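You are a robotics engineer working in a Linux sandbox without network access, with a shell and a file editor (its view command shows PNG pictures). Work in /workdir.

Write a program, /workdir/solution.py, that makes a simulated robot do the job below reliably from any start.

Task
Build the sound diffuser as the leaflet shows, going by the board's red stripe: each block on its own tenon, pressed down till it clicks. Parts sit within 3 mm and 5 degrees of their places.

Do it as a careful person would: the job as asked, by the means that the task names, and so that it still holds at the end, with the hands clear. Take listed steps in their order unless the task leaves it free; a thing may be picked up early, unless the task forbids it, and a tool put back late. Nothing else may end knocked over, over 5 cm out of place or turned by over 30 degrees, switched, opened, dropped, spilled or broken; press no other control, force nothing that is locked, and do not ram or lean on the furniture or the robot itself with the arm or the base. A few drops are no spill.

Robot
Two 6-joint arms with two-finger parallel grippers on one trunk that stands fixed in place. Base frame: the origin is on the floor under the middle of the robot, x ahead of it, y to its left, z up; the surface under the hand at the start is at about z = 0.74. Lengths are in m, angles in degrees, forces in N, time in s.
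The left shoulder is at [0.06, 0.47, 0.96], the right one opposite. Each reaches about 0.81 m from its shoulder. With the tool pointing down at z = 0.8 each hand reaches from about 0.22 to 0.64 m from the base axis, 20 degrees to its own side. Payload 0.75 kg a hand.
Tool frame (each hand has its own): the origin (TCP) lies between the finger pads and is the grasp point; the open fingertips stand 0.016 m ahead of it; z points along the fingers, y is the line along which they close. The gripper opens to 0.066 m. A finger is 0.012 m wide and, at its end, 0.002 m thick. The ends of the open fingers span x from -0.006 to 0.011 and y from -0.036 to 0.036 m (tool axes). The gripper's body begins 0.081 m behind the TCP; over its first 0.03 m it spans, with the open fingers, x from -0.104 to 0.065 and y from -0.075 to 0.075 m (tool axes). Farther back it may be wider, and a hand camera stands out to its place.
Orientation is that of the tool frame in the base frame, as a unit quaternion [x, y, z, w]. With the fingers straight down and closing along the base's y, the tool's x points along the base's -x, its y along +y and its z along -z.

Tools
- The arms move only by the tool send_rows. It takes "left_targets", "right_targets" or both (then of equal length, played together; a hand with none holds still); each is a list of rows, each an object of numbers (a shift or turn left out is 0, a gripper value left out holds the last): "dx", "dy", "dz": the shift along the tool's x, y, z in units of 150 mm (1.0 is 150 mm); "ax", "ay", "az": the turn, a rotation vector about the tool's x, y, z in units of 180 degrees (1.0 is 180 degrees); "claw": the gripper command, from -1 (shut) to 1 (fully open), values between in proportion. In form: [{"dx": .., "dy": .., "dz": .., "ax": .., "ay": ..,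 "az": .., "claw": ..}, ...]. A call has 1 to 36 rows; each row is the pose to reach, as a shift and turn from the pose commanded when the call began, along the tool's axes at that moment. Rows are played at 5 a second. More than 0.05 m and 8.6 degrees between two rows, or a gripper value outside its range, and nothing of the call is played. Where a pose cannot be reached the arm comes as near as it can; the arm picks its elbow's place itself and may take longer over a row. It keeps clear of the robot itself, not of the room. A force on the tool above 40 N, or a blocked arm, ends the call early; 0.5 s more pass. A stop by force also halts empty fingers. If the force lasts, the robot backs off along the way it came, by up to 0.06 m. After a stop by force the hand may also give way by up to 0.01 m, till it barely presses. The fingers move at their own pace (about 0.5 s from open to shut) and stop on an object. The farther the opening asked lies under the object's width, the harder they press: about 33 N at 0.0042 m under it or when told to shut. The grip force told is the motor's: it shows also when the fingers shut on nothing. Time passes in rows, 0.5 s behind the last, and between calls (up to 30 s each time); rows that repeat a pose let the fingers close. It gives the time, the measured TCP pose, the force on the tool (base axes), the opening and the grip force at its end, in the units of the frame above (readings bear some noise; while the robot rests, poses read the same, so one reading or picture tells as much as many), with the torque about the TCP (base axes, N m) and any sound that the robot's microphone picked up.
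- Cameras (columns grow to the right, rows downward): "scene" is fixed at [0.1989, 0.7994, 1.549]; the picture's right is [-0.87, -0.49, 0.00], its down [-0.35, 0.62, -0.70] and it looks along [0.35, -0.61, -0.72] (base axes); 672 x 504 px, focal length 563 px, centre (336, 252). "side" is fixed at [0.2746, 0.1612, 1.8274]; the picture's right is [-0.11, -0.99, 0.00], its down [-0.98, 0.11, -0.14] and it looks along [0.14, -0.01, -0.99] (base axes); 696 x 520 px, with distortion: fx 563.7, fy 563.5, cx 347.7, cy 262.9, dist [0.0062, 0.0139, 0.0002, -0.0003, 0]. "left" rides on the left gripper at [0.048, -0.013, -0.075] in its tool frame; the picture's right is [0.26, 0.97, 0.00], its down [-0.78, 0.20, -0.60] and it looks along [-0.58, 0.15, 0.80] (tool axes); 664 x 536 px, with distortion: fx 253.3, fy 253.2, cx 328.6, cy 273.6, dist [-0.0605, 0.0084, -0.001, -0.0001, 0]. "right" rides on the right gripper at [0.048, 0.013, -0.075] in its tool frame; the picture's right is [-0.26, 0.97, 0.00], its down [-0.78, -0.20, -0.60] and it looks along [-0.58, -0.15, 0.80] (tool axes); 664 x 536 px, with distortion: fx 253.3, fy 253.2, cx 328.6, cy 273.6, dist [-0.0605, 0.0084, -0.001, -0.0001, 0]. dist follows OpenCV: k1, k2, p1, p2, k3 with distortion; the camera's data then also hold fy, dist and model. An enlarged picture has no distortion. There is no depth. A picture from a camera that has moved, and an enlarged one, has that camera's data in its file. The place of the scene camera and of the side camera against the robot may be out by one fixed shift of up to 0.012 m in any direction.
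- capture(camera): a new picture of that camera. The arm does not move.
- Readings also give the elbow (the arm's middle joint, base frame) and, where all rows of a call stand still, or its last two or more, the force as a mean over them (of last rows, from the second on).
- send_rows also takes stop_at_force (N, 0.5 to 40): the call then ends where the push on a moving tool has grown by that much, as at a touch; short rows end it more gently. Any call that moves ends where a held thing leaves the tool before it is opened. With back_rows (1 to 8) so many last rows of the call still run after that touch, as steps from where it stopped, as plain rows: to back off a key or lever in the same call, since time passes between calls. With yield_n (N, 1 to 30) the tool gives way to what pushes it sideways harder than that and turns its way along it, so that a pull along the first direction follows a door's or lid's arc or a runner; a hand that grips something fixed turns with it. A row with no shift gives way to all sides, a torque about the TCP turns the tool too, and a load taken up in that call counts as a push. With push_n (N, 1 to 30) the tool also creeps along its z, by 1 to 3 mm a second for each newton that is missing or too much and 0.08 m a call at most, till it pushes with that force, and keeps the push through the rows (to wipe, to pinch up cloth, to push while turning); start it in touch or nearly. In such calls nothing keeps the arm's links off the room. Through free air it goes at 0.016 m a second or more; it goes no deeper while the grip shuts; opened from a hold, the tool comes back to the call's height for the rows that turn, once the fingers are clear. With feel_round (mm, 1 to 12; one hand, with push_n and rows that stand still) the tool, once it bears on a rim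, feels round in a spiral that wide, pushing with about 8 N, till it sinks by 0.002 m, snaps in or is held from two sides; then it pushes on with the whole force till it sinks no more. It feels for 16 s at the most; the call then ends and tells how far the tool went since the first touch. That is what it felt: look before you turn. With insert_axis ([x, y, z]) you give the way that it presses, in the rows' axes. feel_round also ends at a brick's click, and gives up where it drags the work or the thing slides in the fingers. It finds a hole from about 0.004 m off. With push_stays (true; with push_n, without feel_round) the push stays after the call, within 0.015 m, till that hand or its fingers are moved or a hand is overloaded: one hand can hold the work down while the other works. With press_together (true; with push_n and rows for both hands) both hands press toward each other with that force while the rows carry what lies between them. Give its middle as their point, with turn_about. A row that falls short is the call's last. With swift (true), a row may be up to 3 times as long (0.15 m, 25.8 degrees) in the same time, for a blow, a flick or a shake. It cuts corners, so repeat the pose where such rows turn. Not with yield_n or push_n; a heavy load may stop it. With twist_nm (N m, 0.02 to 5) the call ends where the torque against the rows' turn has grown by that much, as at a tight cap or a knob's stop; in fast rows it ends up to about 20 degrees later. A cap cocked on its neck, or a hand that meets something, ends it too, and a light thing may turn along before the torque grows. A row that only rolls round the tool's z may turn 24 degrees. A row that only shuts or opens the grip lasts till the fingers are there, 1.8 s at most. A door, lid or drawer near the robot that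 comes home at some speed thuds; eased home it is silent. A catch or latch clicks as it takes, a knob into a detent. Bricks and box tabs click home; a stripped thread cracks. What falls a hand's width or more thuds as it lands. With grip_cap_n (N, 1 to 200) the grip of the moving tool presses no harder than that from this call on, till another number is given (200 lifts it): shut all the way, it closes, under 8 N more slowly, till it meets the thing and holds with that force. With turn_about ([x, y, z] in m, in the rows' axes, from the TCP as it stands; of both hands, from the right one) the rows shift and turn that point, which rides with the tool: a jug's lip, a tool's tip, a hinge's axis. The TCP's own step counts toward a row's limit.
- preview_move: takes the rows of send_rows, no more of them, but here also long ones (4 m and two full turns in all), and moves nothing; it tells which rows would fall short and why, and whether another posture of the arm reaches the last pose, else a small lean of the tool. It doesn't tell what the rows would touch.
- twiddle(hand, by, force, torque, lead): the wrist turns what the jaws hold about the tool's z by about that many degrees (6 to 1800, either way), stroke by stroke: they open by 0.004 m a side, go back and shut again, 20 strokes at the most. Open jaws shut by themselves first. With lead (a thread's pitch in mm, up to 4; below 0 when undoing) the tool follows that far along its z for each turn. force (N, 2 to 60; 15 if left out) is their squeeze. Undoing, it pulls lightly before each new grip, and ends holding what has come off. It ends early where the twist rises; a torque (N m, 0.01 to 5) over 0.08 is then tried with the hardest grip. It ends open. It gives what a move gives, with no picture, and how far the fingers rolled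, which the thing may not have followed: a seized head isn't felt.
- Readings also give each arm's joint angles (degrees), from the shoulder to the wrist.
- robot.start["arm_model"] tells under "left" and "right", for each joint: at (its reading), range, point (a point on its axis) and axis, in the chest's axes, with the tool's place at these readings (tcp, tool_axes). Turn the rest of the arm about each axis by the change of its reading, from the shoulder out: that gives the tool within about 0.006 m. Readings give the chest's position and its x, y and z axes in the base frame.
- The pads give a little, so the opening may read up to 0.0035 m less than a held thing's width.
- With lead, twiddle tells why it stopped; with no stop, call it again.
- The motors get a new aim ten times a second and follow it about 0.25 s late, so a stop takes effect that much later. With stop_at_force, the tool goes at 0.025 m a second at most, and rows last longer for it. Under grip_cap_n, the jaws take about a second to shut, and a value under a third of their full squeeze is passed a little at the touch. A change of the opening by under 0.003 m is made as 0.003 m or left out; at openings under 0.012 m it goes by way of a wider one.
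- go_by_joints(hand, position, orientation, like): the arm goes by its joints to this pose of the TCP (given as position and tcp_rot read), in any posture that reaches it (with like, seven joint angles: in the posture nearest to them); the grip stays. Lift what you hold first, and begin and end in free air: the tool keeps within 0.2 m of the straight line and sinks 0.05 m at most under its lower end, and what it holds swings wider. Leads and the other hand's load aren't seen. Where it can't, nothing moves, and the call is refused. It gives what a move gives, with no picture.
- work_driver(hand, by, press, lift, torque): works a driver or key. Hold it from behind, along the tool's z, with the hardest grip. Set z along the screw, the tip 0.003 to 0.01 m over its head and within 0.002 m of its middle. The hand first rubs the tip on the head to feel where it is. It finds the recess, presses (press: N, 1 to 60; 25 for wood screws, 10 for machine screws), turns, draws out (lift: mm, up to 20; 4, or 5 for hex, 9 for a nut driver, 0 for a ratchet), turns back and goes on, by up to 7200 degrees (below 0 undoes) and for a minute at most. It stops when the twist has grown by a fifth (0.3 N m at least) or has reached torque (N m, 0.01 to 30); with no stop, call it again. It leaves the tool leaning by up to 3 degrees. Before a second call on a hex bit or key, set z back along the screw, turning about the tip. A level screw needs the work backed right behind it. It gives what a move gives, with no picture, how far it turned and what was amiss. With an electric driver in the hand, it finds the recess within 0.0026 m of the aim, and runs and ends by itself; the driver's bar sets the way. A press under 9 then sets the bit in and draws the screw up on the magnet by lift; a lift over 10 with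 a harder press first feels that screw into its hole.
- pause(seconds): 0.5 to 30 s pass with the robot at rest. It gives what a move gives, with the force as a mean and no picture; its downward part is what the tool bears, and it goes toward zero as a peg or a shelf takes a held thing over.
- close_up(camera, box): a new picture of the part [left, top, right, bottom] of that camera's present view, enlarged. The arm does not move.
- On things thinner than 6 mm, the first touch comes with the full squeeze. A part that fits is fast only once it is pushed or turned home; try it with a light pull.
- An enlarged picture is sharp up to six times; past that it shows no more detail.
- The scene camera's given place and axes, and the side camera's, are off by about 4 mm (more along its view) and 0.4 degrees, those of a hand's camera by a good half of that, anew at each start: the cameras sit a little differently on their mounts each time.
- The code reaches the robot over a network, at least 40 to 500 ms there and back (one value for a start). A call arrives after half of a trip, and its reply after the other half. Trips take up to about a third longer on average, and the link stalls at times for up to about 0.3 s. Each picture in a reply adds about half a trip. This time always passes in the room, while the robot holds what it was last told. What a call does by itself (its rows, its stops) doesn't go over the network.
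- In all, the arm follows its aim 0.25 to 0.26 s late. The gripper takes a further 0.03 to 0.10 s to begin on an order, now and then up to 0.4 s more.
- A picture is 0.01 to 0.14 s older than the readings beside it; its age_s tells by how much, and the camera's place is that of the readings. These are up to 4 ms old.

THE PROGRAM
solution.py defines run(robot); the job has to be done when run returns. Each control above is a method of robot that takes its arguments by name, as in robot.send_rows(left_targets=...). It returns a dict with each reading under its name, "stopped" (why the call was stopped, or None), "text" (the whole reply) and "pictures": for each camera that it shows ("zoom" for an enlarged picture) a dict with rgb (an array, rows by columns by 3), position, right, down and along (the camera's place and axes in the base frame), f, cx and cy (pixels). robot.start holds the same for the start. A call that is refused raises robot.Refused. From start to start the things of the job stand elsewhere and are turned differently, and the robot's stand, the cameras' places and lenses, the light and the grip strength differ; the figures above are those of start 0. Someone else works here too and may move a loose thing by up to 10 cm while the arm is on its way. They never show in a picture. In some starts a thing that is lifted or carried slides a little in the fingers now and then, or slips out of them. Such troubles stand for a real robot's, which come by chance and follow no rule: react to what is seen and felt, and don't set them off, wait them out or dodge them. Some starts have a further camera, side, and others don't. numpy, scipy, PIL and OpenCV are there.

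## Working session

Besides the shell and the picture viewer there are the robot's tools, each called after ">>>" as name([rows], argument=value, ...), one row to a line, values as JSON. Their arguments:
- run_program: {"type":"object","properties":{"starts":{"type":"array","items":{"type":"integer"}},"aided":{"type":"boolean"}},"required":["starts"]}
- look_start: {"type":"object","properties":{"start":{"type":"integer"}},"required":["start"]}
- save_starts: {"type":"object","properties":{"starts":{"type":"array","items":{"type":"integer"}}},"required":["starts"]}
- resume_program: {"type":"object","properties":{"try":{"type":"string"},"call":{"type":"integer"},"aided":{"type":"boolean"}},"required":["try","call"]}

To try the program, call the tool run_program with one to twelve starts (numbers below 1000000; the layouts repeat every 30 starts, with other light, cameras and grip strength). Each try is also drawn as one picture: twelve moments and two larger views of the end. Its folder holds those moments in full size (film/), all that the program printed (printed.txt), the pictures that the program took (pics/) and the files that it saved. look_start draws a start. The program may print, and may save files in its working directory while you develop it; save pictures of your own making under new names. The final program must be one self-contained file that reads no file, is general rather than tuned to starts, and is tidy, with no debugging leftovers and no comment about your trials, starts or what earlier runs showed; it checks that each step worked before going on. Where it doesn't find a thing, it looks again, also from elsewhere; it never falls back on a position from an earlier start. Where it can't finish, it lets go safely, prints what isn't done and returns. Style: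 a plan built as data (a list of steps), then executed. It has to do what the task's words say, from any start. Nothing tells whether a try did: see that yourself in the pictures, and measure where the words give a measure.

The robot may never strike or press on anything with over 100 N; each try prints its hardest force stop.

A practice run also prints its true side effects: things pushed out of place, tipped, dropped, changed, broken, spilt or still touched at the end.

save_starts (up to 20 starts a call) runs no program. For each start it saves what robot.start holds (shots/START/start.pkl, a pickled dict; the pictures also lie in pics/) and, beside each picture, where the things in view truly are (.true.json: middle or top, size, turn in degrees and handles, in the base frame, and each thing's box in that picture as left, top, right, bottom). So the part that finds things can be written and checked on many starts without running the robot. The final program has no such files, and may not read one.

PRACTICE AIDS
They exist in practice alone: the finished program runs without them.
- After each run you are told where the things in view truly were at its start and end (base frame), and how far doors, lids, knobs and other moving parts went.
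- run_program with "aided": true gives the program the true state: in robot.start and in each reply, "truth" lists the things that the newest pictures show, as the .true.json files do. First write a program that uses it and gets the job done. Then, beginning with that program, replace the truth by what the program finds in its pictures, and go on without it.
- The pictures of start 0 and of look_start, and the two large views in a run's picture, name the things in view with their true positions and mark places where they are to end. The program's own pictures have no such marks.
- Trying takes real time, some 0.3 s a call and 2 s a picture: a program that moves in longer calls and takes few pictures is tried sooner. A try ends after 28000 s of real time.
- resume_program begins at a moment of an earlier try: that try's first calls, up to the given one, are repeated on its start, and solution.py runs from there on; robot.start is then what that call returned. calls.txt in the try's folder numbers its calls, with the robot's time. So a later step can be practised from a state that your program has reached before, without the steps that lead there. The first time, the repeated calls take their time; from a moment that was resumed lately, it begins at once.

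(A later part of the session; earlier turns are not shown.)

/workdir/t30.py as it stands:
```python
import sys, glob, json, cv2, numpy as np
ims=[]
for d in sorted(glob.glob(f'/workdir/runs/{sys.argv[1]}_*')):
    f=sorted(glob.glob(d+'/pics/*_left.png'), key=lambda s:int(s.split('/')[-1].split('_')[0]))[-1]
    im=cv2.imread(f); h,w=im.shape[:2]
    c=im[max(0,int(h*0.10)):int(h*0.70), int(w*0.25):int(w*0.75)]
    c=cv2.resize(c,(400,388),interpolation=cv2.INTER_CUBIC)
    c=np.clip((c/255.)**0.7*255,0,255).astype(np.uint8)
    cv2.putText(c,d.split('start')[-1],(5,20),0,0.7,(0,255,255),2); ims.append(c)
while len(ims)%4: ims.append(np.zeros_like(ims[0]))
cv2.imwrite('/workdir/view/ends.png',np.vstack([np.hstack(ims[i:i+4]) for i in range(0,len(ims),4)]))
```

>>> run_program(starts=[2022,2023,2024,2025,2026,2027,2028,2029,2030,2031,2032,2033])

```text
start 2022: the program ran to its end; ended at 1084 s after 877 calls; force stops 0; side effects: none; picture: runs/043_start2022/film.png
truly, at the start (base frame, m): diffuser board middle [0.575, 0.125, 0.756], turned -97.0 degrees; low block middle [0.448, 0.469, 0.756], turned -83.0 degrees; low block middle [0.47, -0.073, 0.756], turned -90.0 degrees; low block middle [0.456, 0.395, 0.756], turned -83.0 degrees; low block middle [0.443, -0.163, 0.756], turned 87.0 degrees; low block middle [0.464, 0.324, 0.756], turned -83.0 degrees; short block middle [0.324, -0.176, 0.757], turned -147.0 degrees; short block middle [0.514, 0.476, 0.768], turned -83.0 degrees; short block middle [0.537, -0.075, 0.768], turned -90.0 degrees; short block middle [0.522, 0.405, 0.768], turned -83.0 degrees; medium block middle [0.537, -0.144, 0.78], turned -90.0 degrees; medium block middle [0.531, 0.333, 0.78], turned -83.0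 degrees; medium block middle [0.537, -0.217, 0.78], turned -90.0 degrees; medium block middle [0.581, 0.483, 0.78], turned -83.0 degrees; medium block middle [0.604, -0.075, 0.78], turned -90.0 degrees; tall block middle [0.589, 0.413, 0.792], turned -83.0 degrees
truly, at the end (base frame, m): diffuser board middle [0.323, 0.16, 0.756], turned -97.0 degrees; low block middle [0.333, 0.196, 0.774], turned -97.0 degrees; low block middle [0.255, 0.168, 0.774], turned -97.0 degrees; low block middle [0.394, 0.077, 0.774], turned -97.0 degrees; low block middle [0.288, 0.127, 0.774], turned -7.0 degrees; low block middle [0.374, 0.228, 0.774], turned -97.0 degrees; short block middle [0.337, 0.233, 0.786], turned 83.0 degrees; short block middle [0.402, 0.15, 0.786], turned -7.0 degrees; short block middle [0.26, 0.204, 0.786], turned -97.0 degrees; short block middle [0.357, 0.081, 0.786], turned -97.0 degrees; medium block middle [0.296, 0.2, 0.798], turned -98.0 degrees; medium block middle [0.411, 0.224, 0.798], turned -96.0 degrees; medium block middle [0.324, 0.122, 0.798], turned -7.0 degrees; medium block middle [0.365, 0.155, 0.798], turned 173.0 degrees; medium block middle [0.247, 0.094, 0.798], turned -7.0 degrees; tall block middle [0.398, 0.114, 0.81], turned -7.0 degrees
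All blocks are fitted and have clicked.

start 2023: the program ran to its end; ended at 1115 s after 885 calls; force stops 0; side effects: none; picture: runs/043_start2023/film.png
truly, at the start (base frame, m): diffuser board middle [0.575, 0.128, 0.756], turned -106.0 degrees; low block middle [0.464, 0.487, 0.756], turned -92.0 degrees; low block middle [0.47, -0.073, 0.756], turned -90.0 degrees; low block middle [0.462, 0.412, 0.756], turned -92.0 degrees; low block middle [0.47, -0.145, 0.756], turned -90.0 degrees; low block middle [0.46, 0.341, 0.756], turned -92.0 degrees; short block middle [0.332, -0.192, 0.757], turned -31.0 degrees; short block middle [0.531, 0.484, 0.768], turned -92.0 degrees; short block middle [0.537, -0.075, 0.768], turned -90.0 degrees; short block middle [0.529, 0.413, 0.768], turned -92.0 degrees; medium block middle [0.537, -0.144, 0.78], turned -90.0 degrees; medium block middle [0.527, 0.34, 0.78], turned -92.0 degrees; medium block middle [0.537, -0.217, 0.78], turned -90.0 degrees; medium block middle [0.598, 0.481, 0.78], turned -92.0 degrees; medium block middle [0.604, -0.075, 0.78], turned -90.0 degrees; tall block middle [0.596, 0.411, 0.792], turned -92.0 degrees
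truly, at the end (base frame, m): diffuser board middle [0.353, 0.184, 0.756], turned -104.0 degrees; low block middle [0.412, 0.093, 0.774], turned -105.0 degrees; low block middle [0.314, 0.156, 0.774], turned -15.0 degrees; low block middle [0.368, 0.219, 0.774], turned -104.0 degrees; low block middle [0.287, 0.201, 0.774], turned -104.0 degrees; low block middle [0.413, 0.245, 0.774], turned -104.0 degrees; short block middle [0.377, 0.255, 0.786], turned -14.0 degrees; short block middle [0.43, 0.165, 0.786], turned -105.0 degrees; short block middle [0.296, 0.237, 0.786], turned -105.0 degrees; short block middle [0.376, 0.102, 0.786], turned -104.0 degrees; medium block middle [0.332, 0.228, 0.798], turned -104.0 degrees; medium block middle [0.449, 0.236, 0.798], turned -104.0 degrees; medium block middle [0.349, 0.147, 0.798], turned -15.0 degrees; medium block middle [0.394, 0.174, 0.798], turned -105.0 degrees; medium block middle [0.269, 0.13, 0.798], turned -14.0 degrees; tall block middle [0.421, 0.129, 0.81], turned -14.0 degrees
fit the cream block in row 2, column 1: the cream block is not where it was
All blocks are fitted and have clicked.

start 2024: the program ran to its end; ended at 1258 s after 860 calls; force stops 0; side effects: none; picture: runs/043_start2024/film.png
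truly, at the start (base frame, m): diffuser board middle [0.541, 0.231, 0.756], turned -95.0 degrees; low block middle [0.463, 0.585, 0.756], turned -95.0 degrees; low block middle [0.47, 0.027, 0.756], turned -90.0 degrees; low block middle [0.457, 0.51, 0.756], turned -95.0 degrees; low block middle [0.338, -0.081, 0.752], turned 5.0 degrees; low block middle [0.451, 0.439, 0.756], turned -95.0 degrees; short block middle [0.453, -0.116, 0.761], turned 87.0 degrees; short block middle [0.53, 0.578, 0.768], turned -95.0 degrees; short block middle [0.537, 0.025, 0.768], turned -90.0 degrees; short block middle [0.524, 0.507, 0.768], turned -95.0 degrees; medium block middle [0.537, -0.044, 0.78], turned -90.0 degrees; medium block middle [0.518, 0.435, 0.78], turned -95.0 degrees; medium block middle [0.537, -0.117, 0.78], turned -90.0 degrees; medium block middle [0.596, 0.572, 0.78], turned -95.0 degrees; medium block middle [0.604, 0.025, 0.78], turned -90.0 degrees; tall block middle [0.591, 0.502, 0.792], turned -95.0 degrees
truly, at the end (base frame, m): diffuser board middle [0.364, 0.228, 0.756], turned -94.0 degrees; low block middle [0.439, 0.149, 0.774], turned -94.0 degrees; low block middle [0.33, 0.194, 0.774], turned -4.0 degrees; low block middle [0.412, 0.299, 0.774], turned -94.0 degrees; low block middle [0.296, 0.233, 0.774], turned -4.0 degrees; low block middle [0.373, 0.265, 0.774], turned -94.0 degrees; short block middle [0.375, 0.302, 0.786], turned -4.0 degrees; short block middle [0.444, 0.223, 0.786], turned -94.0 degrees; short block middle [0.299, 0.27, 0.786], turned 87.0 degrees; short block middle [0.402, 0.151, 0.786], turned -94.0 degrees; medium block middle [0.367, 0.191, 0.798], turned -4.0 degrees; medium block middle [0.449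, 0.297, 0.798], turned -94.0 degrees; medium block middle [0.336, 0.267, 0.798], turned -94.0 degrees; medium block middle [0.407, 0.225, 0.798], turned -94.0 degrees; medium block middle [0.291, 0.159, 0.798], turned 86.0 degrees; tall block middle [0.409, 0.262, 0.81], turned -94.0 degrees
fit the black block in row 1, column 4: stopped in row 4 (left hand): the held thing left the tool; the commanded pose is now the measured one
All blocks are fitted and have clicked.

start 2025: the program ran to its end; ended at 1675 s after 979 calls; force stops 0; side effects: none; picture: runs/043_start2025/film.png
truly, at the start (base frame, m): diffuser board middle [0.544, 0.131, 0.756], turned -88.0 degrees; low block middle [0.457, 0.475, 0.756], turned -90.0 degrees; low block middle [0.446, -0.062, 0.756], turned -86.0 degrees; low block middle [0.457, 0.4, 0.756], turned -90.0 degrees; low block middle [0.45, -0.133, 0.756], turned -86.0 degrees; low block middle [0.458, 0.329, 0.756], turned -90.0 degrees; short block middle [0.432, -0.186, 0.761], turned -106.0 degrees; short block middle [0.524, 0.474, 0.768], turned -90.0 degrees; short block middle [0.512, -0.059, 0.768], turned -86.0 degrees; short block middle [0.524, 0.403, 0.768], turned -90.0 degrees; medium block middle [0.517, -0.128, 0.78], turned -86.0 degrees; medium block middle [0.525, 0.331, 0.78], turned -90.0 degrees; medium block middle [0.521, -0.201, 0.78], turned -86.0 degrees; medium block middle [0.591, 0.474, 0.78], turned -90.0 degrees; medium block middle [0.579, -0.055, 0.78], turned -86.0 degrees; tall block middle [0.591, 0.404, 0.792], turned -90.0 degrees
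truly, at the end (base frame, m): diffuser board middle [0.314, 0.152, 0.756], turned -89.0 degrees; low block middle [0.395, 0.078, 0.774], turned -89.0 degrees; low block middle [0.284, 0.114, 0.774], turned -89.0 degrees; low block middle [0.356, 0.226, 0.774], turned -88.0 degrees; low block middle [0.246, 0.151, 0.774], turned 1.0 degrees; low block middle [0.32, 0.189, 0.774], turned -180.0 degrees; short block middle [0.319, 0.226, 0.786], turned 91.0 degrees; short block middle [0.394, 0.152, 0.786], turned -89.0 degrees; short block middle [0.246, 0.188, 0.786], turned -89.0 degrees; short block middle [0.358, 0.078, 0.786], turned -89.0 degrees; medium block middle [0.283, 0.188, 0.798], turned -90.0 degrees; medium block middle [0.393, 0.226, 0.798], turned -90.0 degrees; medium block middle [0.321, 0.115, 0.798], turned 1.0 degrees; medium block middle [0.357, 0.152, 0.798], turned -178.0 degrees; medium block middle [0.247, 0.077, 0.798], turned 1.0 degrees; tall block middle [0.395, 0.115, 0.81], turned -180.0 degrees
fit the black block in row 1, column 4: the black block is not where it was
All blocks are fitted and have clicked.

start 2026: the program ran to its end; ended at 1655 s after 952 calls; force stops 0; side effects: none; picture: runs/043_start2026/film.png
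truly, at the start (base frame, m): diffuser board middle [0.599, 0.216, 0.756], turned 5.0 degrees; low block middle [0.47, 0.578, 0.756], turned -90.0 degrees; low block middle [0.46, 0.014, 0.756], turned -89.0 degrees; low block middle [0.47, 0.503, 0.756], turned -90.0 degrees; low block middle [0.461, -0.058, 0.756], turned -89.0 degrees; low block middle [0.47, 0.432, 0.756], turned -90.0 degrees; short block middle [0.462, -0.131, 0.768], turned -89.0 degrees; short block middle [0.537, 0.577, 0.768], turned -90.0 degrees; short block middle [0.527, 0.012, 0.768], turned -89.0 degrees; short block middle [0.537, 0.506, 0.768], turned -90.0 degrees; medium block middle [0.528, -0.057, 0.78], turned -89.0 degrees; medium block middle [0.537, 0.433, 0.78], turned -90.0 degrees; medium block middle [0.529, -0.13, 0.78], turned -89.0 degrees; medium block middle [0.604, 0.576, 0.78], turned -90.0 degrees; medium block middle [0.594, 0.013, 0.78], turned -89.0 degrees; tall block middle [0.604, 0.506, 0.792], turned -90.0 degrees
truly, at the end (base frame, m): diffuser board middle [0.345, 0.219, 0.756], turned 5.0 degrees; low block middle [0.267, 0.255, 0.774], turned -175.0 degrees; low block middle [0.384, 0.191, 0.774], turned -175.0 degrees; low block middle [0.412, 0.305, 0.774], turned 5.0 degrees; low block middle [0.351, 0.151, 0.774], turned 5.0 degrees; low block middle [0.307, 0.221, 0.774], turned -85.0 degrees; short block middle [0.271, 0.218, 0.786], turned -85.0 degrees; short block middle [0.338, 0.298, 0.786], turned -85.0 degrees; short block middle [0.314, 0.148, 0.786], turned -85.0 degrees; short block middle [0.415, 0.268, 0.786], turned -175.0 degrees; medium block middle [0.381, 0.228, 0.798], turned -85.0 degrees; medium block middle [0.264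, 0.292, 0.798], turned 93.0 degrees; medium block middle [0.311, 0.185, 0.798], turned -85.0 degrees; medium block middle [0.341, 0.262, 0.798], turned -175.0 degrees; medium block middle [0.425, 0.158, 0.798], turned -85.0 degrees; tall block middle [0.375, 0.302, 0.81], turned -85.0 degrees
fit the cream block in row 2, column 1: the cream block is not where it was
fit the teal block in row 5, column 2: stopped in row 4 (left hand): the held thing left the tool; the commanded pose is now the measured one
fit the orange block in row 2, column 3: stopped in row 4 (left hand): the held thing left the tool; the commanded pose is now the measured one
fit the orange block in row 5, column 5: stopped in row 5 (left hand): the held thing left the tool; the commanded pose is now the measured one
All blocks are fitted and have clicked.

start 2027: the program ran to its end; ended at 1365 s after 839 calls; force stops 0; side effects: none; picture: runs/043_start2027/film.png
truly, at the start (base frame, m): diffuser board middle [0.515, 0.222, 0.756], turned -83.0 degrees; low block middle [0.451, 0.57, 0.756], turned -92.0 degrees; low block middle [0.451, 0.017, 0.756], turned -87.0 degrees; low block middle [0.448, 0.495, 0.756], turned -92.0 degrees; low block middle [0.454, -0.055, 0.756], turned -87.0 degrees; low block middle [0.445, 0.424, 0.756], turned -92.0 degrees; short block middle [0.459, -0.108, 0.761], turned 105.0 degrees; short block middle [0.518, 0.566, 0.768], turned -92.0 degrees; short block middle [0.518, 0.018, 0.768], turned -87.0 degrees; short block middle [0.515, 0.495, 0.768], turned -92.0 degrees; medium block middle [0.521, -0.051, 0.78], turned -87.0 degrees; medium block middle [0.512, 0.423, 0.78], turned -92.0 degrees; medium block middle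 [0.525, -0.124, 0.78], turned -87.0 degrees; medium block middle [0.585, 0.563, 0.78], turned -92.0 degrees; medium block middle [0.584, 0.021, 0.78], turned -87.0 degrees; tall block middle [0.582, 0.492, 0.792], turned -92.0 degrees
truly, at the end (base frame, m): diffuser board middle [0.358, 0.228, 0.756], turned -84.0 degrees; low block middle [0.446, 0.163, 0.774], turned -84.0 degrees; low block middle [0.332, 0.188, 0.774], turned 6.0 degrees; low block middle [0.393, 0.306, 0.774], turned -83.0 degrees; low block middle [0.291, 0.221, 0.774], turned 6.0 degrees; low block middle [0.36, 0.266, 0.774], turned -84.0 degrees; short block middle [0.356, 0.302, 0.786], turned 96.0 degrees; short block middle [0.438, 0.237, 0.786], turned -84.0 degrees; short block middle [0.287, 0.257, 0.786], turned -83.0 degrees; short block middle [0.409, 0.159, 0.786], turned -84.0 degrees; medium block middle [0.368, 0.192, 0.798], turned 6.0 degrees; medium block middle [0.43, 0.31, 0.798], turned -84.0 degrees; medium block middle [0.323, 0.261, 0.798], turned -83.0 degrees; medium block middle [0.401, 0.233, 0.798], turned -174.0 degrees; medium block middle [0.299, 0.147, 0.798], turned -174.0 degrees; tall block middle [0.397, 0.27, 0.81], turned -174.0 degrees
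fit the cream block in row 4, column 4: stopped in row 4 (left hand): the held thing left the tool; the commanded pose is now the measured one
fit the black block in row 1, column 4: stopped in row 4 (left hand): the held thing left the tool; the commanded pose is now the measured one
All blocks are fitted and have clicked.

start 2028: the program ran to its end; ended at 1351 s after 872 calls; force stops 0; side effects: none; picture: runs/043_start2028/film.png
truly, at the start (base frame, m): diffuser board middle [0.508, 0.212, 0.756], turned -88.0 degrees; low block middle [0.449, 0.556, 0.756], turned -86.0 degrees; low block middle [0.47, 0.027, 0.756], turned -90.0 degrees; low block middle [0.455, 0.481, 0.756], turned -86.0 degrees; low block middle [0.452, -0.066, 0.756], turned -172.0 degrees; low block middle [0.46, 0.41, 0.756], turned -86.0 degrees; short block middle [0.312, -0.064, 0.757], turned 140.0 degrees; short block middle [0.516, 0.56, 0.768], turned -86.0 degrees; short block middle [0.537, 0.025, 0.768], turned -90.0 degrees; short block middle [0.521, 0.489, 0.768], turned -86.0 degrees; medium block middle [0.537, -0.044, 0.78], turned -90.0 degrees; medium block middle [0.527, 0.417, 0.78], turned -86.0 degrees; medium block middle [0.537, -0.117, 0.78], turned -90.0 degrees; medium block middle [0.582, 0.564, 0.78], turned -86.0 degrees; medium block middle [0.604, 0.025, 0.78], turned -90.0 degrees; tall block middle [0.588, 0.494, 0.792], turned -86.0 degrees
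truly, at the end (base frame, m): diffuser board middle [0.362, 0.232, 0.756], turned -89.0 degrees; low block middle [0.443, 0.16, 0.774], turned -89.0 degrees; low block middle [0.332, 0.194, 0.774], turned -88.0 degrees; low block middle [0.403, 0.307, 0.774], turned -89.0 degrees; low block middle [0.294, 0.23, 0.774], turned -179.0 degrees; low block middle [0.367, 0.269, 0.774], turned -180.0 degrees; short block middle [0.366, 0.306, 0.786], turned 91.0 degrees; short block middle [0.442, 0.234, 0.786], turned -89.0 degrees; short block middle [0.293, 0.267, 0.786], turned 90.0 degrees; short block middle [0.406, 0.159, 0.786], turned 91.0 degrees; medium block middle [0.33, 0.268, 0.798], turned -88.0 degrees; medium block middle [0.44, 0.308, 0.798], turned -89.0 degrees; medium block middle [0.369, 0.195, 0.798], turned 1.0 degrees; medium block middle [0.405, 0.233, 0.798], turned -88.0 degrees; medium block middle [0.295, 0.156, 0.798], turned 91.0 degrees; tall block middle [0.443, 0.197, 0.81], turned 1.0 degrees
fit the teal block in row 2, column 5: stopped in row 5 (left hand): the held thing left the tool; the commanded pose is now the measured one
fit the orange block in row 4, column 2: stopped in row 8 (right hand): the held thing left the tool; the commanded pose is now the measured one
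All blocks are fitted and have clicked.

start 2029: the program ran to its end; ended at 1367 s after 955 calls; force stops 0; side effects: none; picture: runs/043_start2029/film.png
truly, at the start (base frame, m): diffuser board middle [0.551, 0.138, 0.756], turned 169.0 degrees; low block middle [0.455, 0.48, 0.756], turned -89.0 degrees; low block middle [0.458, -0.076, 0.756], turned -92.0 degrees; low block middle [0.457, 0.405, 0.756], turned -89.0 degrees; low block middle [0.455, -0.148, 0.756], turned -92.0 degrees; low block middle [0.459, 0.334, 0.756], turned -89.0 degrees; short block middle [0.44, -0.207, 0.761], turned -15.0 degrees; short block middle [0.522, 0.48, 0.768], turned -89.0 degrees; short block middle [0.525, -0.081, 0.768], turned -92.0 degrees; short block middle [0.524, 0.409, 0.768], turned -89.0 degrees; medium block middle [0.522, -0.15, 0.78], turned -92.0 degrees; medium block middle [0.526, 0.337, 0.78], turned -89.0 degrees; medium block middle [0.519, -0.223, 0.78], turned -92.0 degrees; medium block middle [0.589, 0.481, 0.78], turned -89.0 degrees; medium block middle [0.592, -0.084, 0.78], turned -92.0 degrees; tall block middle [0.591, 0.41, 0.792], turned -89.0 degrees
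truly, at the end (base frame, m): diffuser board middle [0.325, 0.172, 0.756], turned 170.0 degrees; low block middle [0.238, 0.107, 0.774], turned 170.0 degrees; low block middle [0.295, 0.21, 0.774], turned -11.0 degrees; low block middle [0.39, 0.117, 0.774], turned -101.0 degrees; low block middle [0.338, 0.239, 0.774], turned -10.0 degrees; low block middle [0.361, 0.16, 0.774], turned -100.0 degrees; short block middle [0.397, 0.153, 0.786], turned -10.0 degrees; short block middle [0.311, 0.094, 0.786], turned 170.0 degrees; short block middle [0.374, 0.233, 0.786], turned -10.0 degrees; short block middle [0.245, 0.143, 0.786], turned 170.0 degrees; medium block middle [0.367, 0.196, 0.798], turned -10.0 degrees; medium block middle [0.384, 0.08, 0.798], turned -101.0 degrees; medium block middle [0.288, 0.173, 0.798], turned -10.0 degrees; medium block middle [0.318, 0.13, 0.798], turned 169.0 degrees; medium block middle [0.265, 0.253, 0.798], turned 80.0 degrees; tall block middle [0.274, 0.1, 0.81], turned -10.0 degrees
All blocks are fitted and have clicked.

start 2030: the program ran to its end; ended at 1148 s after 828 calls; force stops 0; side effects: none; picture: runs/043_start2030/film.png
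truly, at the start (base frame, m): diffuser board middle [0.569, 0.235, 0.756], turned -97.0 degrees; low block middle [0.442, 0.573, 0.756], turned -85.0 degrees; low block middle [0.47, 0.027, 0.756], turned -90.0 degrees; low block middle [0.449, 0.499, 0.756], turned -85.0 degrees; low block middle [0.37, -0.041, 0.752], turned -126.0 degrees; low block middle [0.455, 0.428, 0.756], turned -85.0 degrees; short block middle [0.334, -0.157, 0.757], turned -88.0 degrees; short block middle [0.509, 0.578, 0.768], turned -85.0 degrees; short block middle [0.537, 0.025, 0.768], turned -90.0 degrees; short block middle [0.515, 0.508, 0.768], turned -85.0 degrees; medium block middle [0.537, -0.044, 0.78], turned -90.0 degrees; medium block middle [0.522, 0.436, 0.78], turned -85.0 degrees; medium block middle [0.537, -0.117, 0.78], turned -90.0 degrees; medium block middle [0.575, 0.584, 0.78], turned -85.0 degrees; medium block middle [0.604, 0.025, 0.78], turned -90.0 degrees; tall block middle [0.582, 0.514, 0.792], turned -85.0 degrees
truly, at the end (base frame, m): diffuser board middle [0.352, 0.235, 0.756], turned -96.0 degrees; low block middle [0.402, 0.304, 0.774], turned -96.0 degrees; low block middle [0.284, 0.242, 0.774], turned 174.0 degrees; low block middle [0.424, 0.153, 0.774], turned -96.0 degrees; low block middle [0.317, 0.202, 0.774], turned 174.0 degrees; low block middle [0.362, 0.271, 0.774], turned -96.0 degrees; short block middle [0.365, 0.308, 0.786], turned -6.0 degrees; short block middle [0.431, 0.227, 0.786], turned -96.0 degrees; short block middle [0.288, 0.279, 0.786], turned 174.0 degrees; short block middle [0.387, 0.157, 0.786], turned -96.0 degrees; medium block middle [0.325, 0.275, 0.798], turned -96.0 degrees; medium block middle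 [0.439, 0.3, 0.798], turned -97.0 degrees; medium block middle [0.354, 0.198, 0.798], turned -96.0 degrees; medium block middle [0.395, 0.231, 0.798], turned -96.0 degrees; medium block middle [0.276, 0.169, 0.798], turned 84.0 degrees; tall block middle [0.428, 0.19, 0.81], turned 174.0 degrees
fit the cream block in row 2, column 1: the cream block is not where it was
All blocks are fitted and have clicked.

start 2031: the program ran to its end; ended at 1397 s after 873 calls; force stops 0; side effects: none; picture: runs/043_start2031/film.png
truly, at the start (base frame, m): diffuser board middle [0.586, 0.181, 0.756], turned 13.0 degrees; low block middle [0.47, 0.528, 0.756], turned -90.0 degrees; low block middle [0.45, -0.031, 0.756], turned -87.0 degrees; low block middle [0.47, 0.453, 0.756], turned -90.0 degrees; low block middle [0.453, -0.102, 0.756], turned -87.0 degrees; low block middle [0.47, 0.382, 0.756], turned -90.0 degrees; short block middle [0.44, -0.182, 0.761], turned 58.0 degrees; short block middle [0.537, 0.527, 0.768], turned -90.0 degrees; short block middle [0.517, -0.029, 0.768], turned -87.0 degrees; short block middle [0.537, 0.456, 0.768], turned -90.0 degrees; medium block middle [0.52, -0.098, 0.78], turned -87.0 degrees; medium block middle [0.537, 0.383, 0.78], turned -90.0 degrees; medium block middle [0.523, -0.171, 0.78], turned -87.0 degrees; medium block middle [0.604, 0.526, 0.78], turned -90.0 degrees; medium block middle [0.584, -0.027, 0.78], turned -87.0 degrees; tall block middle [0.604, 0.456, 0.792], turned -90.0 degrees
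truly, at the end (base frame, m): diffuser board middle [0.33, 0.191, 0.756], turned 14.0 degrees; low block middle [0.382, 0.287, 0.774], turned -76.0 degrees; low block middle [0.374, 0.17, 0.774], turned -76.0 degrees; low block middle [0.248, 0.215, 0.774], turned -166.0 degrees; low block middle [0.347, 0.125, 0.774], turned 14.0 degrees; low block middle [0.293, 0.188, 0.774], turned -166.0 degrees; short block middle [0.257, 0.179, 0.786], turned -76.0 degrees; short block middle [0.311, 0.269, 0.786], turned -76.0 degrees; short block middle [0.311, 0.116, 0.786], turned 14.0 degrees; short block middle [0.391, 0.251, 0.786], turned -166.0 degrees; medium block middle [0.364, 0.206, 0.798], turned -76.0 degrees; medium block middle [0.239, 0.251, 0.798], turned 103.0 degrees; medium block middle [0.302, 0.152, 0.798], turned -76.0 degrees; medium block middle [0.32, 0.233, 0.798], turned 104.0 degrees; medium block middle [0.418, 0.143, 0.798], turned 14.0 degrees; tall block middle [0.284, 0.224, 0.81], turned -166.0 degrees
fit the black block in row 3, column 5: the board is not where it was
All blocks are fitted and have clicked.

start 2032: the program ran to its end; ended at 1385 s after 914 calls; force stops 0; side effects: none; picture: runs/043_start2032/film.png
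truly, at the start (base frame, m): diffuser board middle [0.554, 0.191, 0.756], turned -93.0 degrees; low block middle [0.47, 0.528, 0.756], turned -90.0 degrees; low block middle [0.47, -0.023, 0.756], turned -90.0 degrees; low block middle [0.47, 0.453, 0.756], turned -90.0 degrees; low block middle [0.466, -0.145, 0.756], turned 10.0 degrees; low block middle [0.47, 0.382, 0.756], turned -90.0 degrees; short block middle [0.301, -0.164, 0.757], turned 160.0 degrees; short block middle [0.537, 0.527, 0.768], turned -90.0 degrees; short block middle [0.537, -0.025, 0.768], turned -90.0 degrees; short block middle [0.537, 0.456, 0.768], turned -90.0 degrees; medium block middle [0.537, -0.094, 0.78], turned -90.0 degrees; medium block middle [0.537, 0.384, 0.78], turned -90.0 degrees; medium block middle [0.537, -0.167, 0.78], turned -90.0 degrees; medium block middle [0.604, 0.526, 0.78], turned -90.0 degrees; medium block middle [0.604, -0.025, 0.78], turned -90.0 degrees; tall block middle [0.604, 0.456, 0.792], turned -90.0 degrees
truly, at the end (base frame, m): diffuser board middle [0.35, 0.215, 0.756], turned -93.0 degrees; low block middle [0.425, 0.137, 0.774], turned -93.0 degrees; low block middle [0.282, 0.219, 0.774], turned -93.0 degrees; low block middle [0.397, 0.287, 0.774], turned -93.0 degrees; low block middle [0.317, 0.18, 0.774], turned -3.0 degrees; low block middle [0.358, 0.252, 0.774], turned 177.0 degrees; short block middle [0.36, 0.289, 0.786], turned -3.0 degrees; short block middle [0.43, 0.211, 0.786], turned -93.0 degrees; short block middle [0.284, 0.256, 0.786], turned -4.0 degrees; short block middle [0.388, 0.139, 0.786], turned -93.0 degrees; medium block middle [0.321, 0.254, 0.798], turned -3.0 degrees; medium block middle [0.434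, 0.284, 0.798], turned -93.0 degrees; medium block middle [0.354, 0.178, 0.798], turned -93.0 degrees; medium block middle [0.393, 0.213, 0.798], turned 177.0 degrees; medium block middle [0.278, 0.145, 0.798], turned 87.0 degrees; tall block middle [0.427, 0.174, 0.81], turned -3.0 degrees
fit the cream block in row 3, column 2: the cream block is not where it was
fit the cream block in row 5, column 3: no cream block is in sight
All blocks are fitted and have clicked.

start 2033: the program ran to its end; ended at 1221 s after 877 calls; force stops 0; side effects: none; picture: runs/043_start2033/film.png
truly, at the start (base frame, m): diffuser board middle [0.535, 0.128, 0.756], turned -102.0 degrees; low block middle [0.461, 0.485, 0.756], turned -92.0 degrees; low block middle [0.47, -0.073, 0.756], turned -90.0 degrees; low block middle [0.458, 0.41, 0.756], turned -92.0 degrees; low block middle [0.47, -0.145, 0.756], turned -90.0 degrees; low block middle [0.455, 0.339, 0.756], turned -92.0 degrees; short block middle [0.343, -0.189, 0.757], turned -14.0 degrees; short block middle [0.528, 0.48, 0.768], turned -92.0 degrees; short block middle [0.537, -0.075, 0.768], turned -90.0 degrees; short block middle [0.525, 0.409, 0.768], turned -92.0 degrees; medium block middle [0.537, -0.144, 0.78], turned -90.0 degrees; medium block middle [0.522, 0.337, 0.78], turned -92.0 degrees; medium block middle [0.537, -0.217, 0.78], turned -90.0 degrees; medium block middle [0.595, 0.477, 0.78], turned -92.0 degrees; medium block middle [0.604, -0.075, 0.78], turned -90.0 degrees; tall block middle [0.592, 0.407, 0.792], turned -92.0 degrees
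truly, at the end (base frame, m): diffuser board middle [0.334, 0.183, 0.756], turned -101.0 degrees; low block middle [0.399, 0.096, 0.774], turned 170.0 degrees; low block middle [0.297, 0.153, 0.774], turned -11.0 degrees; low block middle [0.39, 0.248, 0.774], turned -101.0 degrees; low block middle [0.268, 0.196, 0.774], turned -101.0 degrees; low block middle [0.347, 0.219, 0.774], turned 169.0 degrees; short block middle [0.354, 0.255, 0.786], turned -11.0 degrees; short block middle [0.413, 0.168, 0.786], turned -101.0 degrees; short block middle [0.275, 0.233, 0.786], turned -100.0 degrees; short block middle [0.363, 0.103, 0.786], turned -101.0 degrees; medium block middle [0.311, 0.226, 0.798], turned -101.0 degrees; medium block middle [0.427, 0.241, 0.798], turned -101.0 degrees; medium block middle [0.333, 0.146, 0.798], turned -10.0 degrees; medium block middle [0.377, 0.175, 0.798], turned -101.0 degrees; medium block middle [0.254, 0.124, 0.798], turned -11.0 degrees; tall block middle [0.406, 0.132, 0.81], turned -12.0 degrees
fit the cream block in row 1, column 5: the cream block is not where it was
All blocks are fitted and have clicked.
```

```bash
cd /workdir; sed -i 's/c=im\[.*/c=im[0:int(h*0.66), int(w*0.225):int(w*0.775)]/' t30.py; python3 t30.py 043
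cat > t35.py <<'E'
import sys, glob, cv2, numpy as np
ims=[]
for d in sorted(glob.glob(f'/workdir/runs/{sys.argv[1]}_*')):
    im=cv2.imread(sorted(glob.glob(d+'/film/*.png'))[-1]); c=cv2.resize(im,(400,300),interpolation=cv2.INTER_AREA)
    c=np.clip((c/255.)**0.7*255,0,255).astype(np.uint8)
    cv2.putText(c,d.split('start')[-1],(5,20),0,0.7,(0,255,255),2); ims.append(c)
while len(ims)%4: ims.append(np.zeros_like(ims[0]))
cv2.imwrite('/workdir/view/ends2.png',np.vstack([np.hstack(ims[i:i+4]) for i in range(0,len(ims),4)]))
E
python3 t35.py 043
```

```text
(no output)
```

View /workdir/view/ends.png

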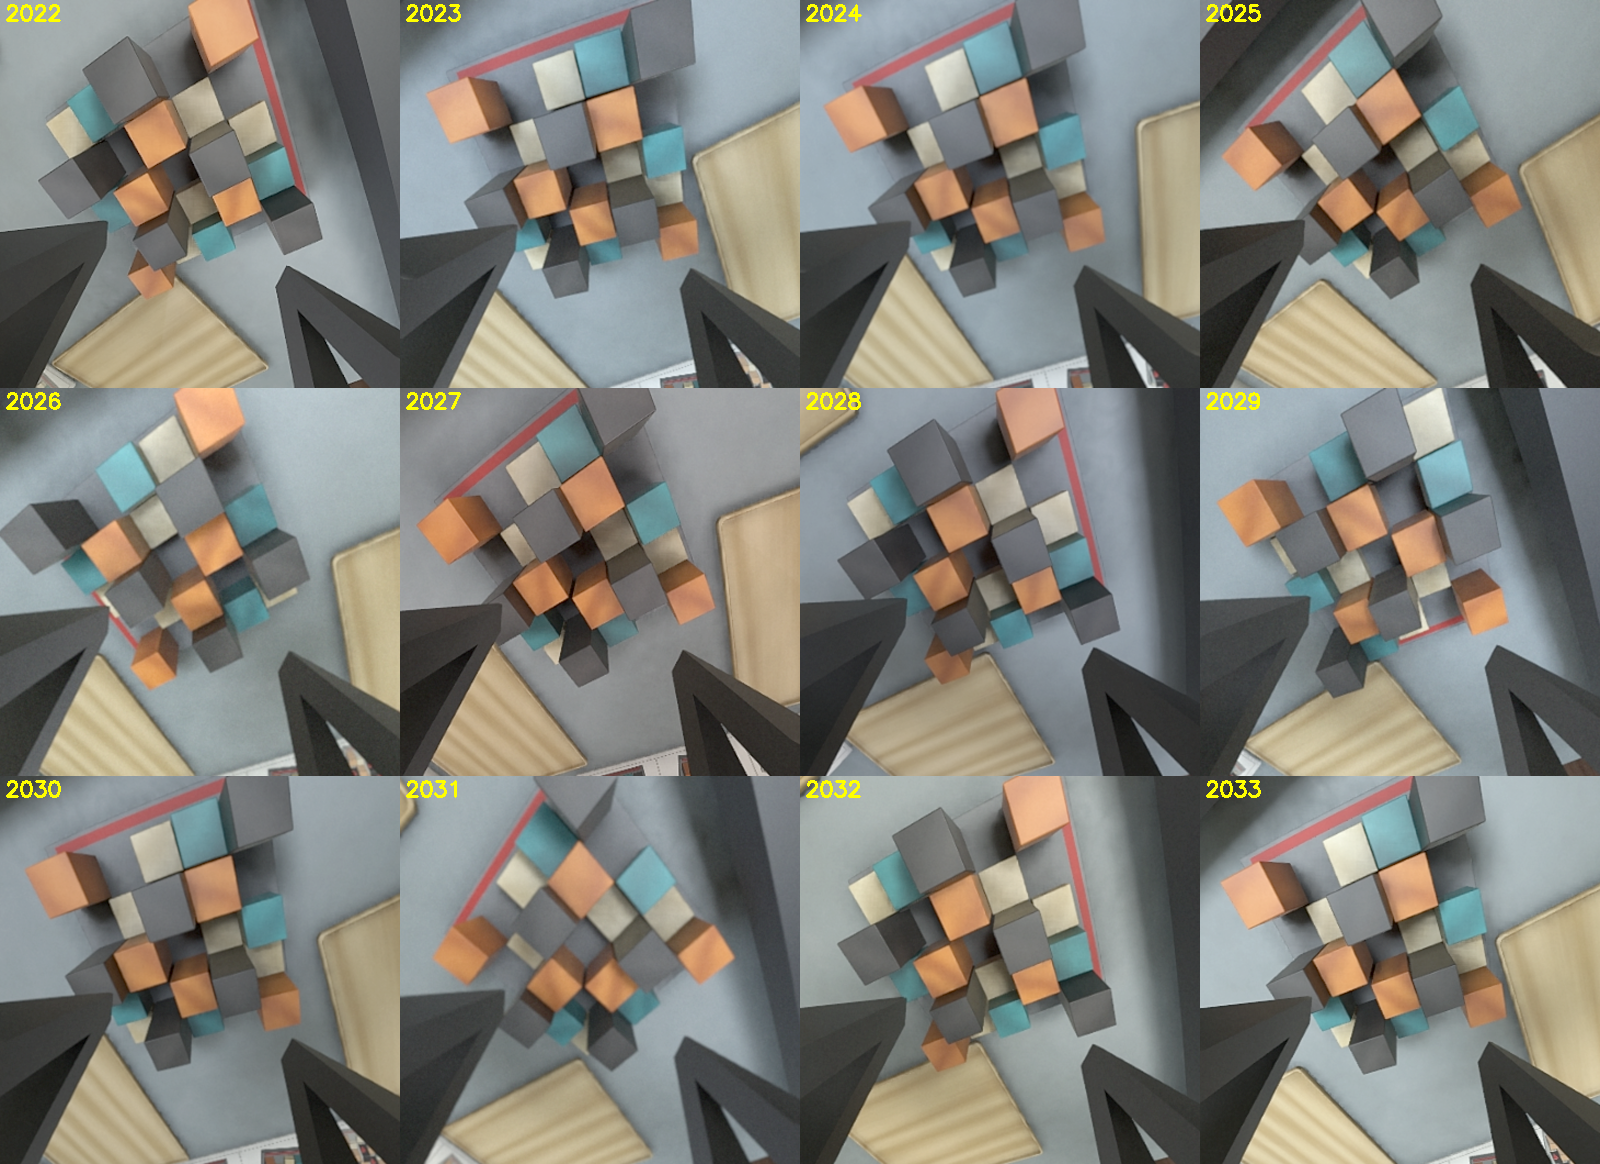

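View /workdir/view/ends2.png

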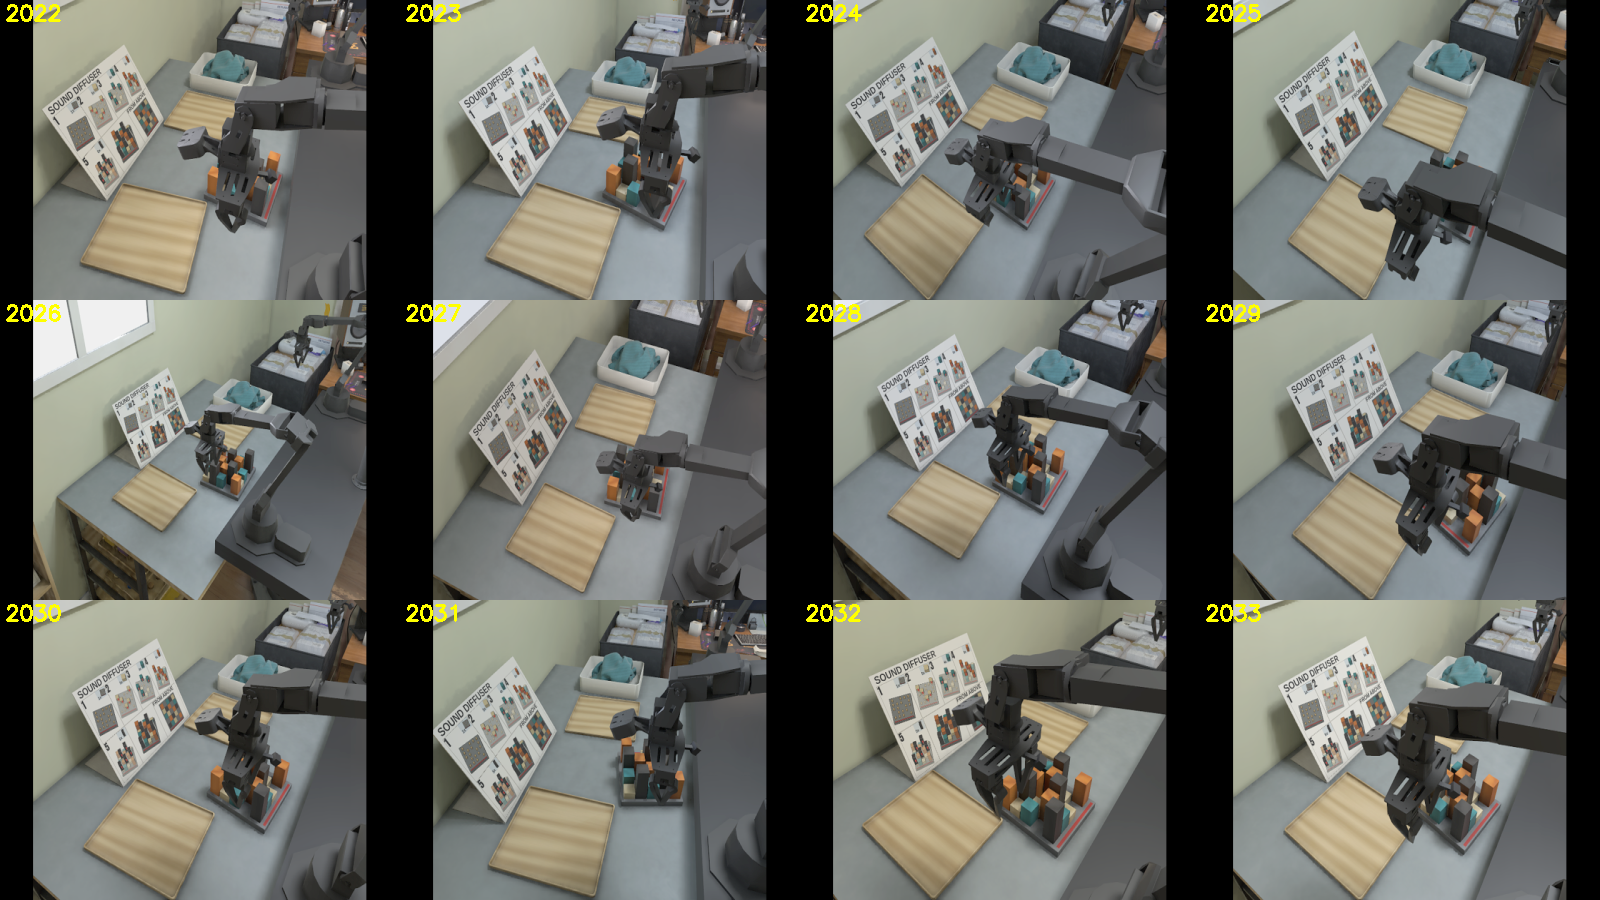

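```bash
cd /workdir && md5sum solution.py && wc -l solution.py && ls && cat t30.py && cat t35.py
```

```text
041fb26001a4758b56fe06d43d227664  solution.py
2171 solution.py
__pycache__
build.sh
ck.py
dev.py
devview.py
edit.py
ev.sh
exp.py
lib.py
mont.py
offline.py
old
pics
replay.py
runs
seatlog.sh
seats.py
shots
solution.py
src
start0
t1.py
t10.py
t11.py
t12.py
t13.py
t14.py
t15.py
t16.py
t17.py
t18.py
t19.py
t2.py
t20.py
t21.py
t22.py
t23.py
t24.py
t25.py
t26.py
t27.py
t3.py
t30.py
t31.py
t32.py
t33.py
t34.py
t35.py
t4.py
t5.py
t6.py
t7.py
t8.py
t9.py
t_blocks.py
truth.py
view
import sys, glob, json, cv2, numpy as np
ims=[]
for d in sorted(glob.glob(f'/workdir/runs/{sys.argv[1]}_*')):
    f=sorted(glob.glob(d+'/pics/*_left.png'), key=lambda s:int(s.split('/')[-1].split('_')[0]))[-1]
    im=cv2.imread(f); h,w=im.shape[:2]
    c=im[0:int(h*0.66), int(w*0.225):int(w*0.775)]
    c=cv2.resize(c,(400,388),interpolation=cv2.INTER_CUBIC)
    c=np.clip((c/255.)**0.7*255,0,255).astype(np.uint8)
    cv2.putText(c,d.split('start')[-1],(5,20),0,0.7,(0,255,255),2); ims.append(c)
while len(ims)%4: ims.append(np.zeros_like(ims[0]))
cv2.imwrite('/workdir/view/ends.png',np.vstack([np.hstack(ims[i:i+4]) for i in range(0,len(ims),4)]))
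import sys, glob, cv2, numpy as np
ims=[]
for d in sorted(glob.glob(f'/workdir/runs/{sys.argv[1]}_*')):
    im=cv2.imread(sorted(glob.glob(d+'/film/*.png'))[-1]); c=cv2.resize(im,(400,300),interpolation=cv2.INTER_AREA)
    c=np.clip((c/255.)**0.7*255,0,255).astype(np.uint8)
    cv2.putText(c,d.split('start')[-1],(5,20),0,0.7,(0,255,255),2); ims.append(c)
while len(ims)%4: ims.append(np.zeros_like(ims[0]))
cv2.imwrite('/workdir/view/ends2.png',np.vstack([np.hstack(ims[i:i+4]) for i in range(0,len(ims),4)]))
```

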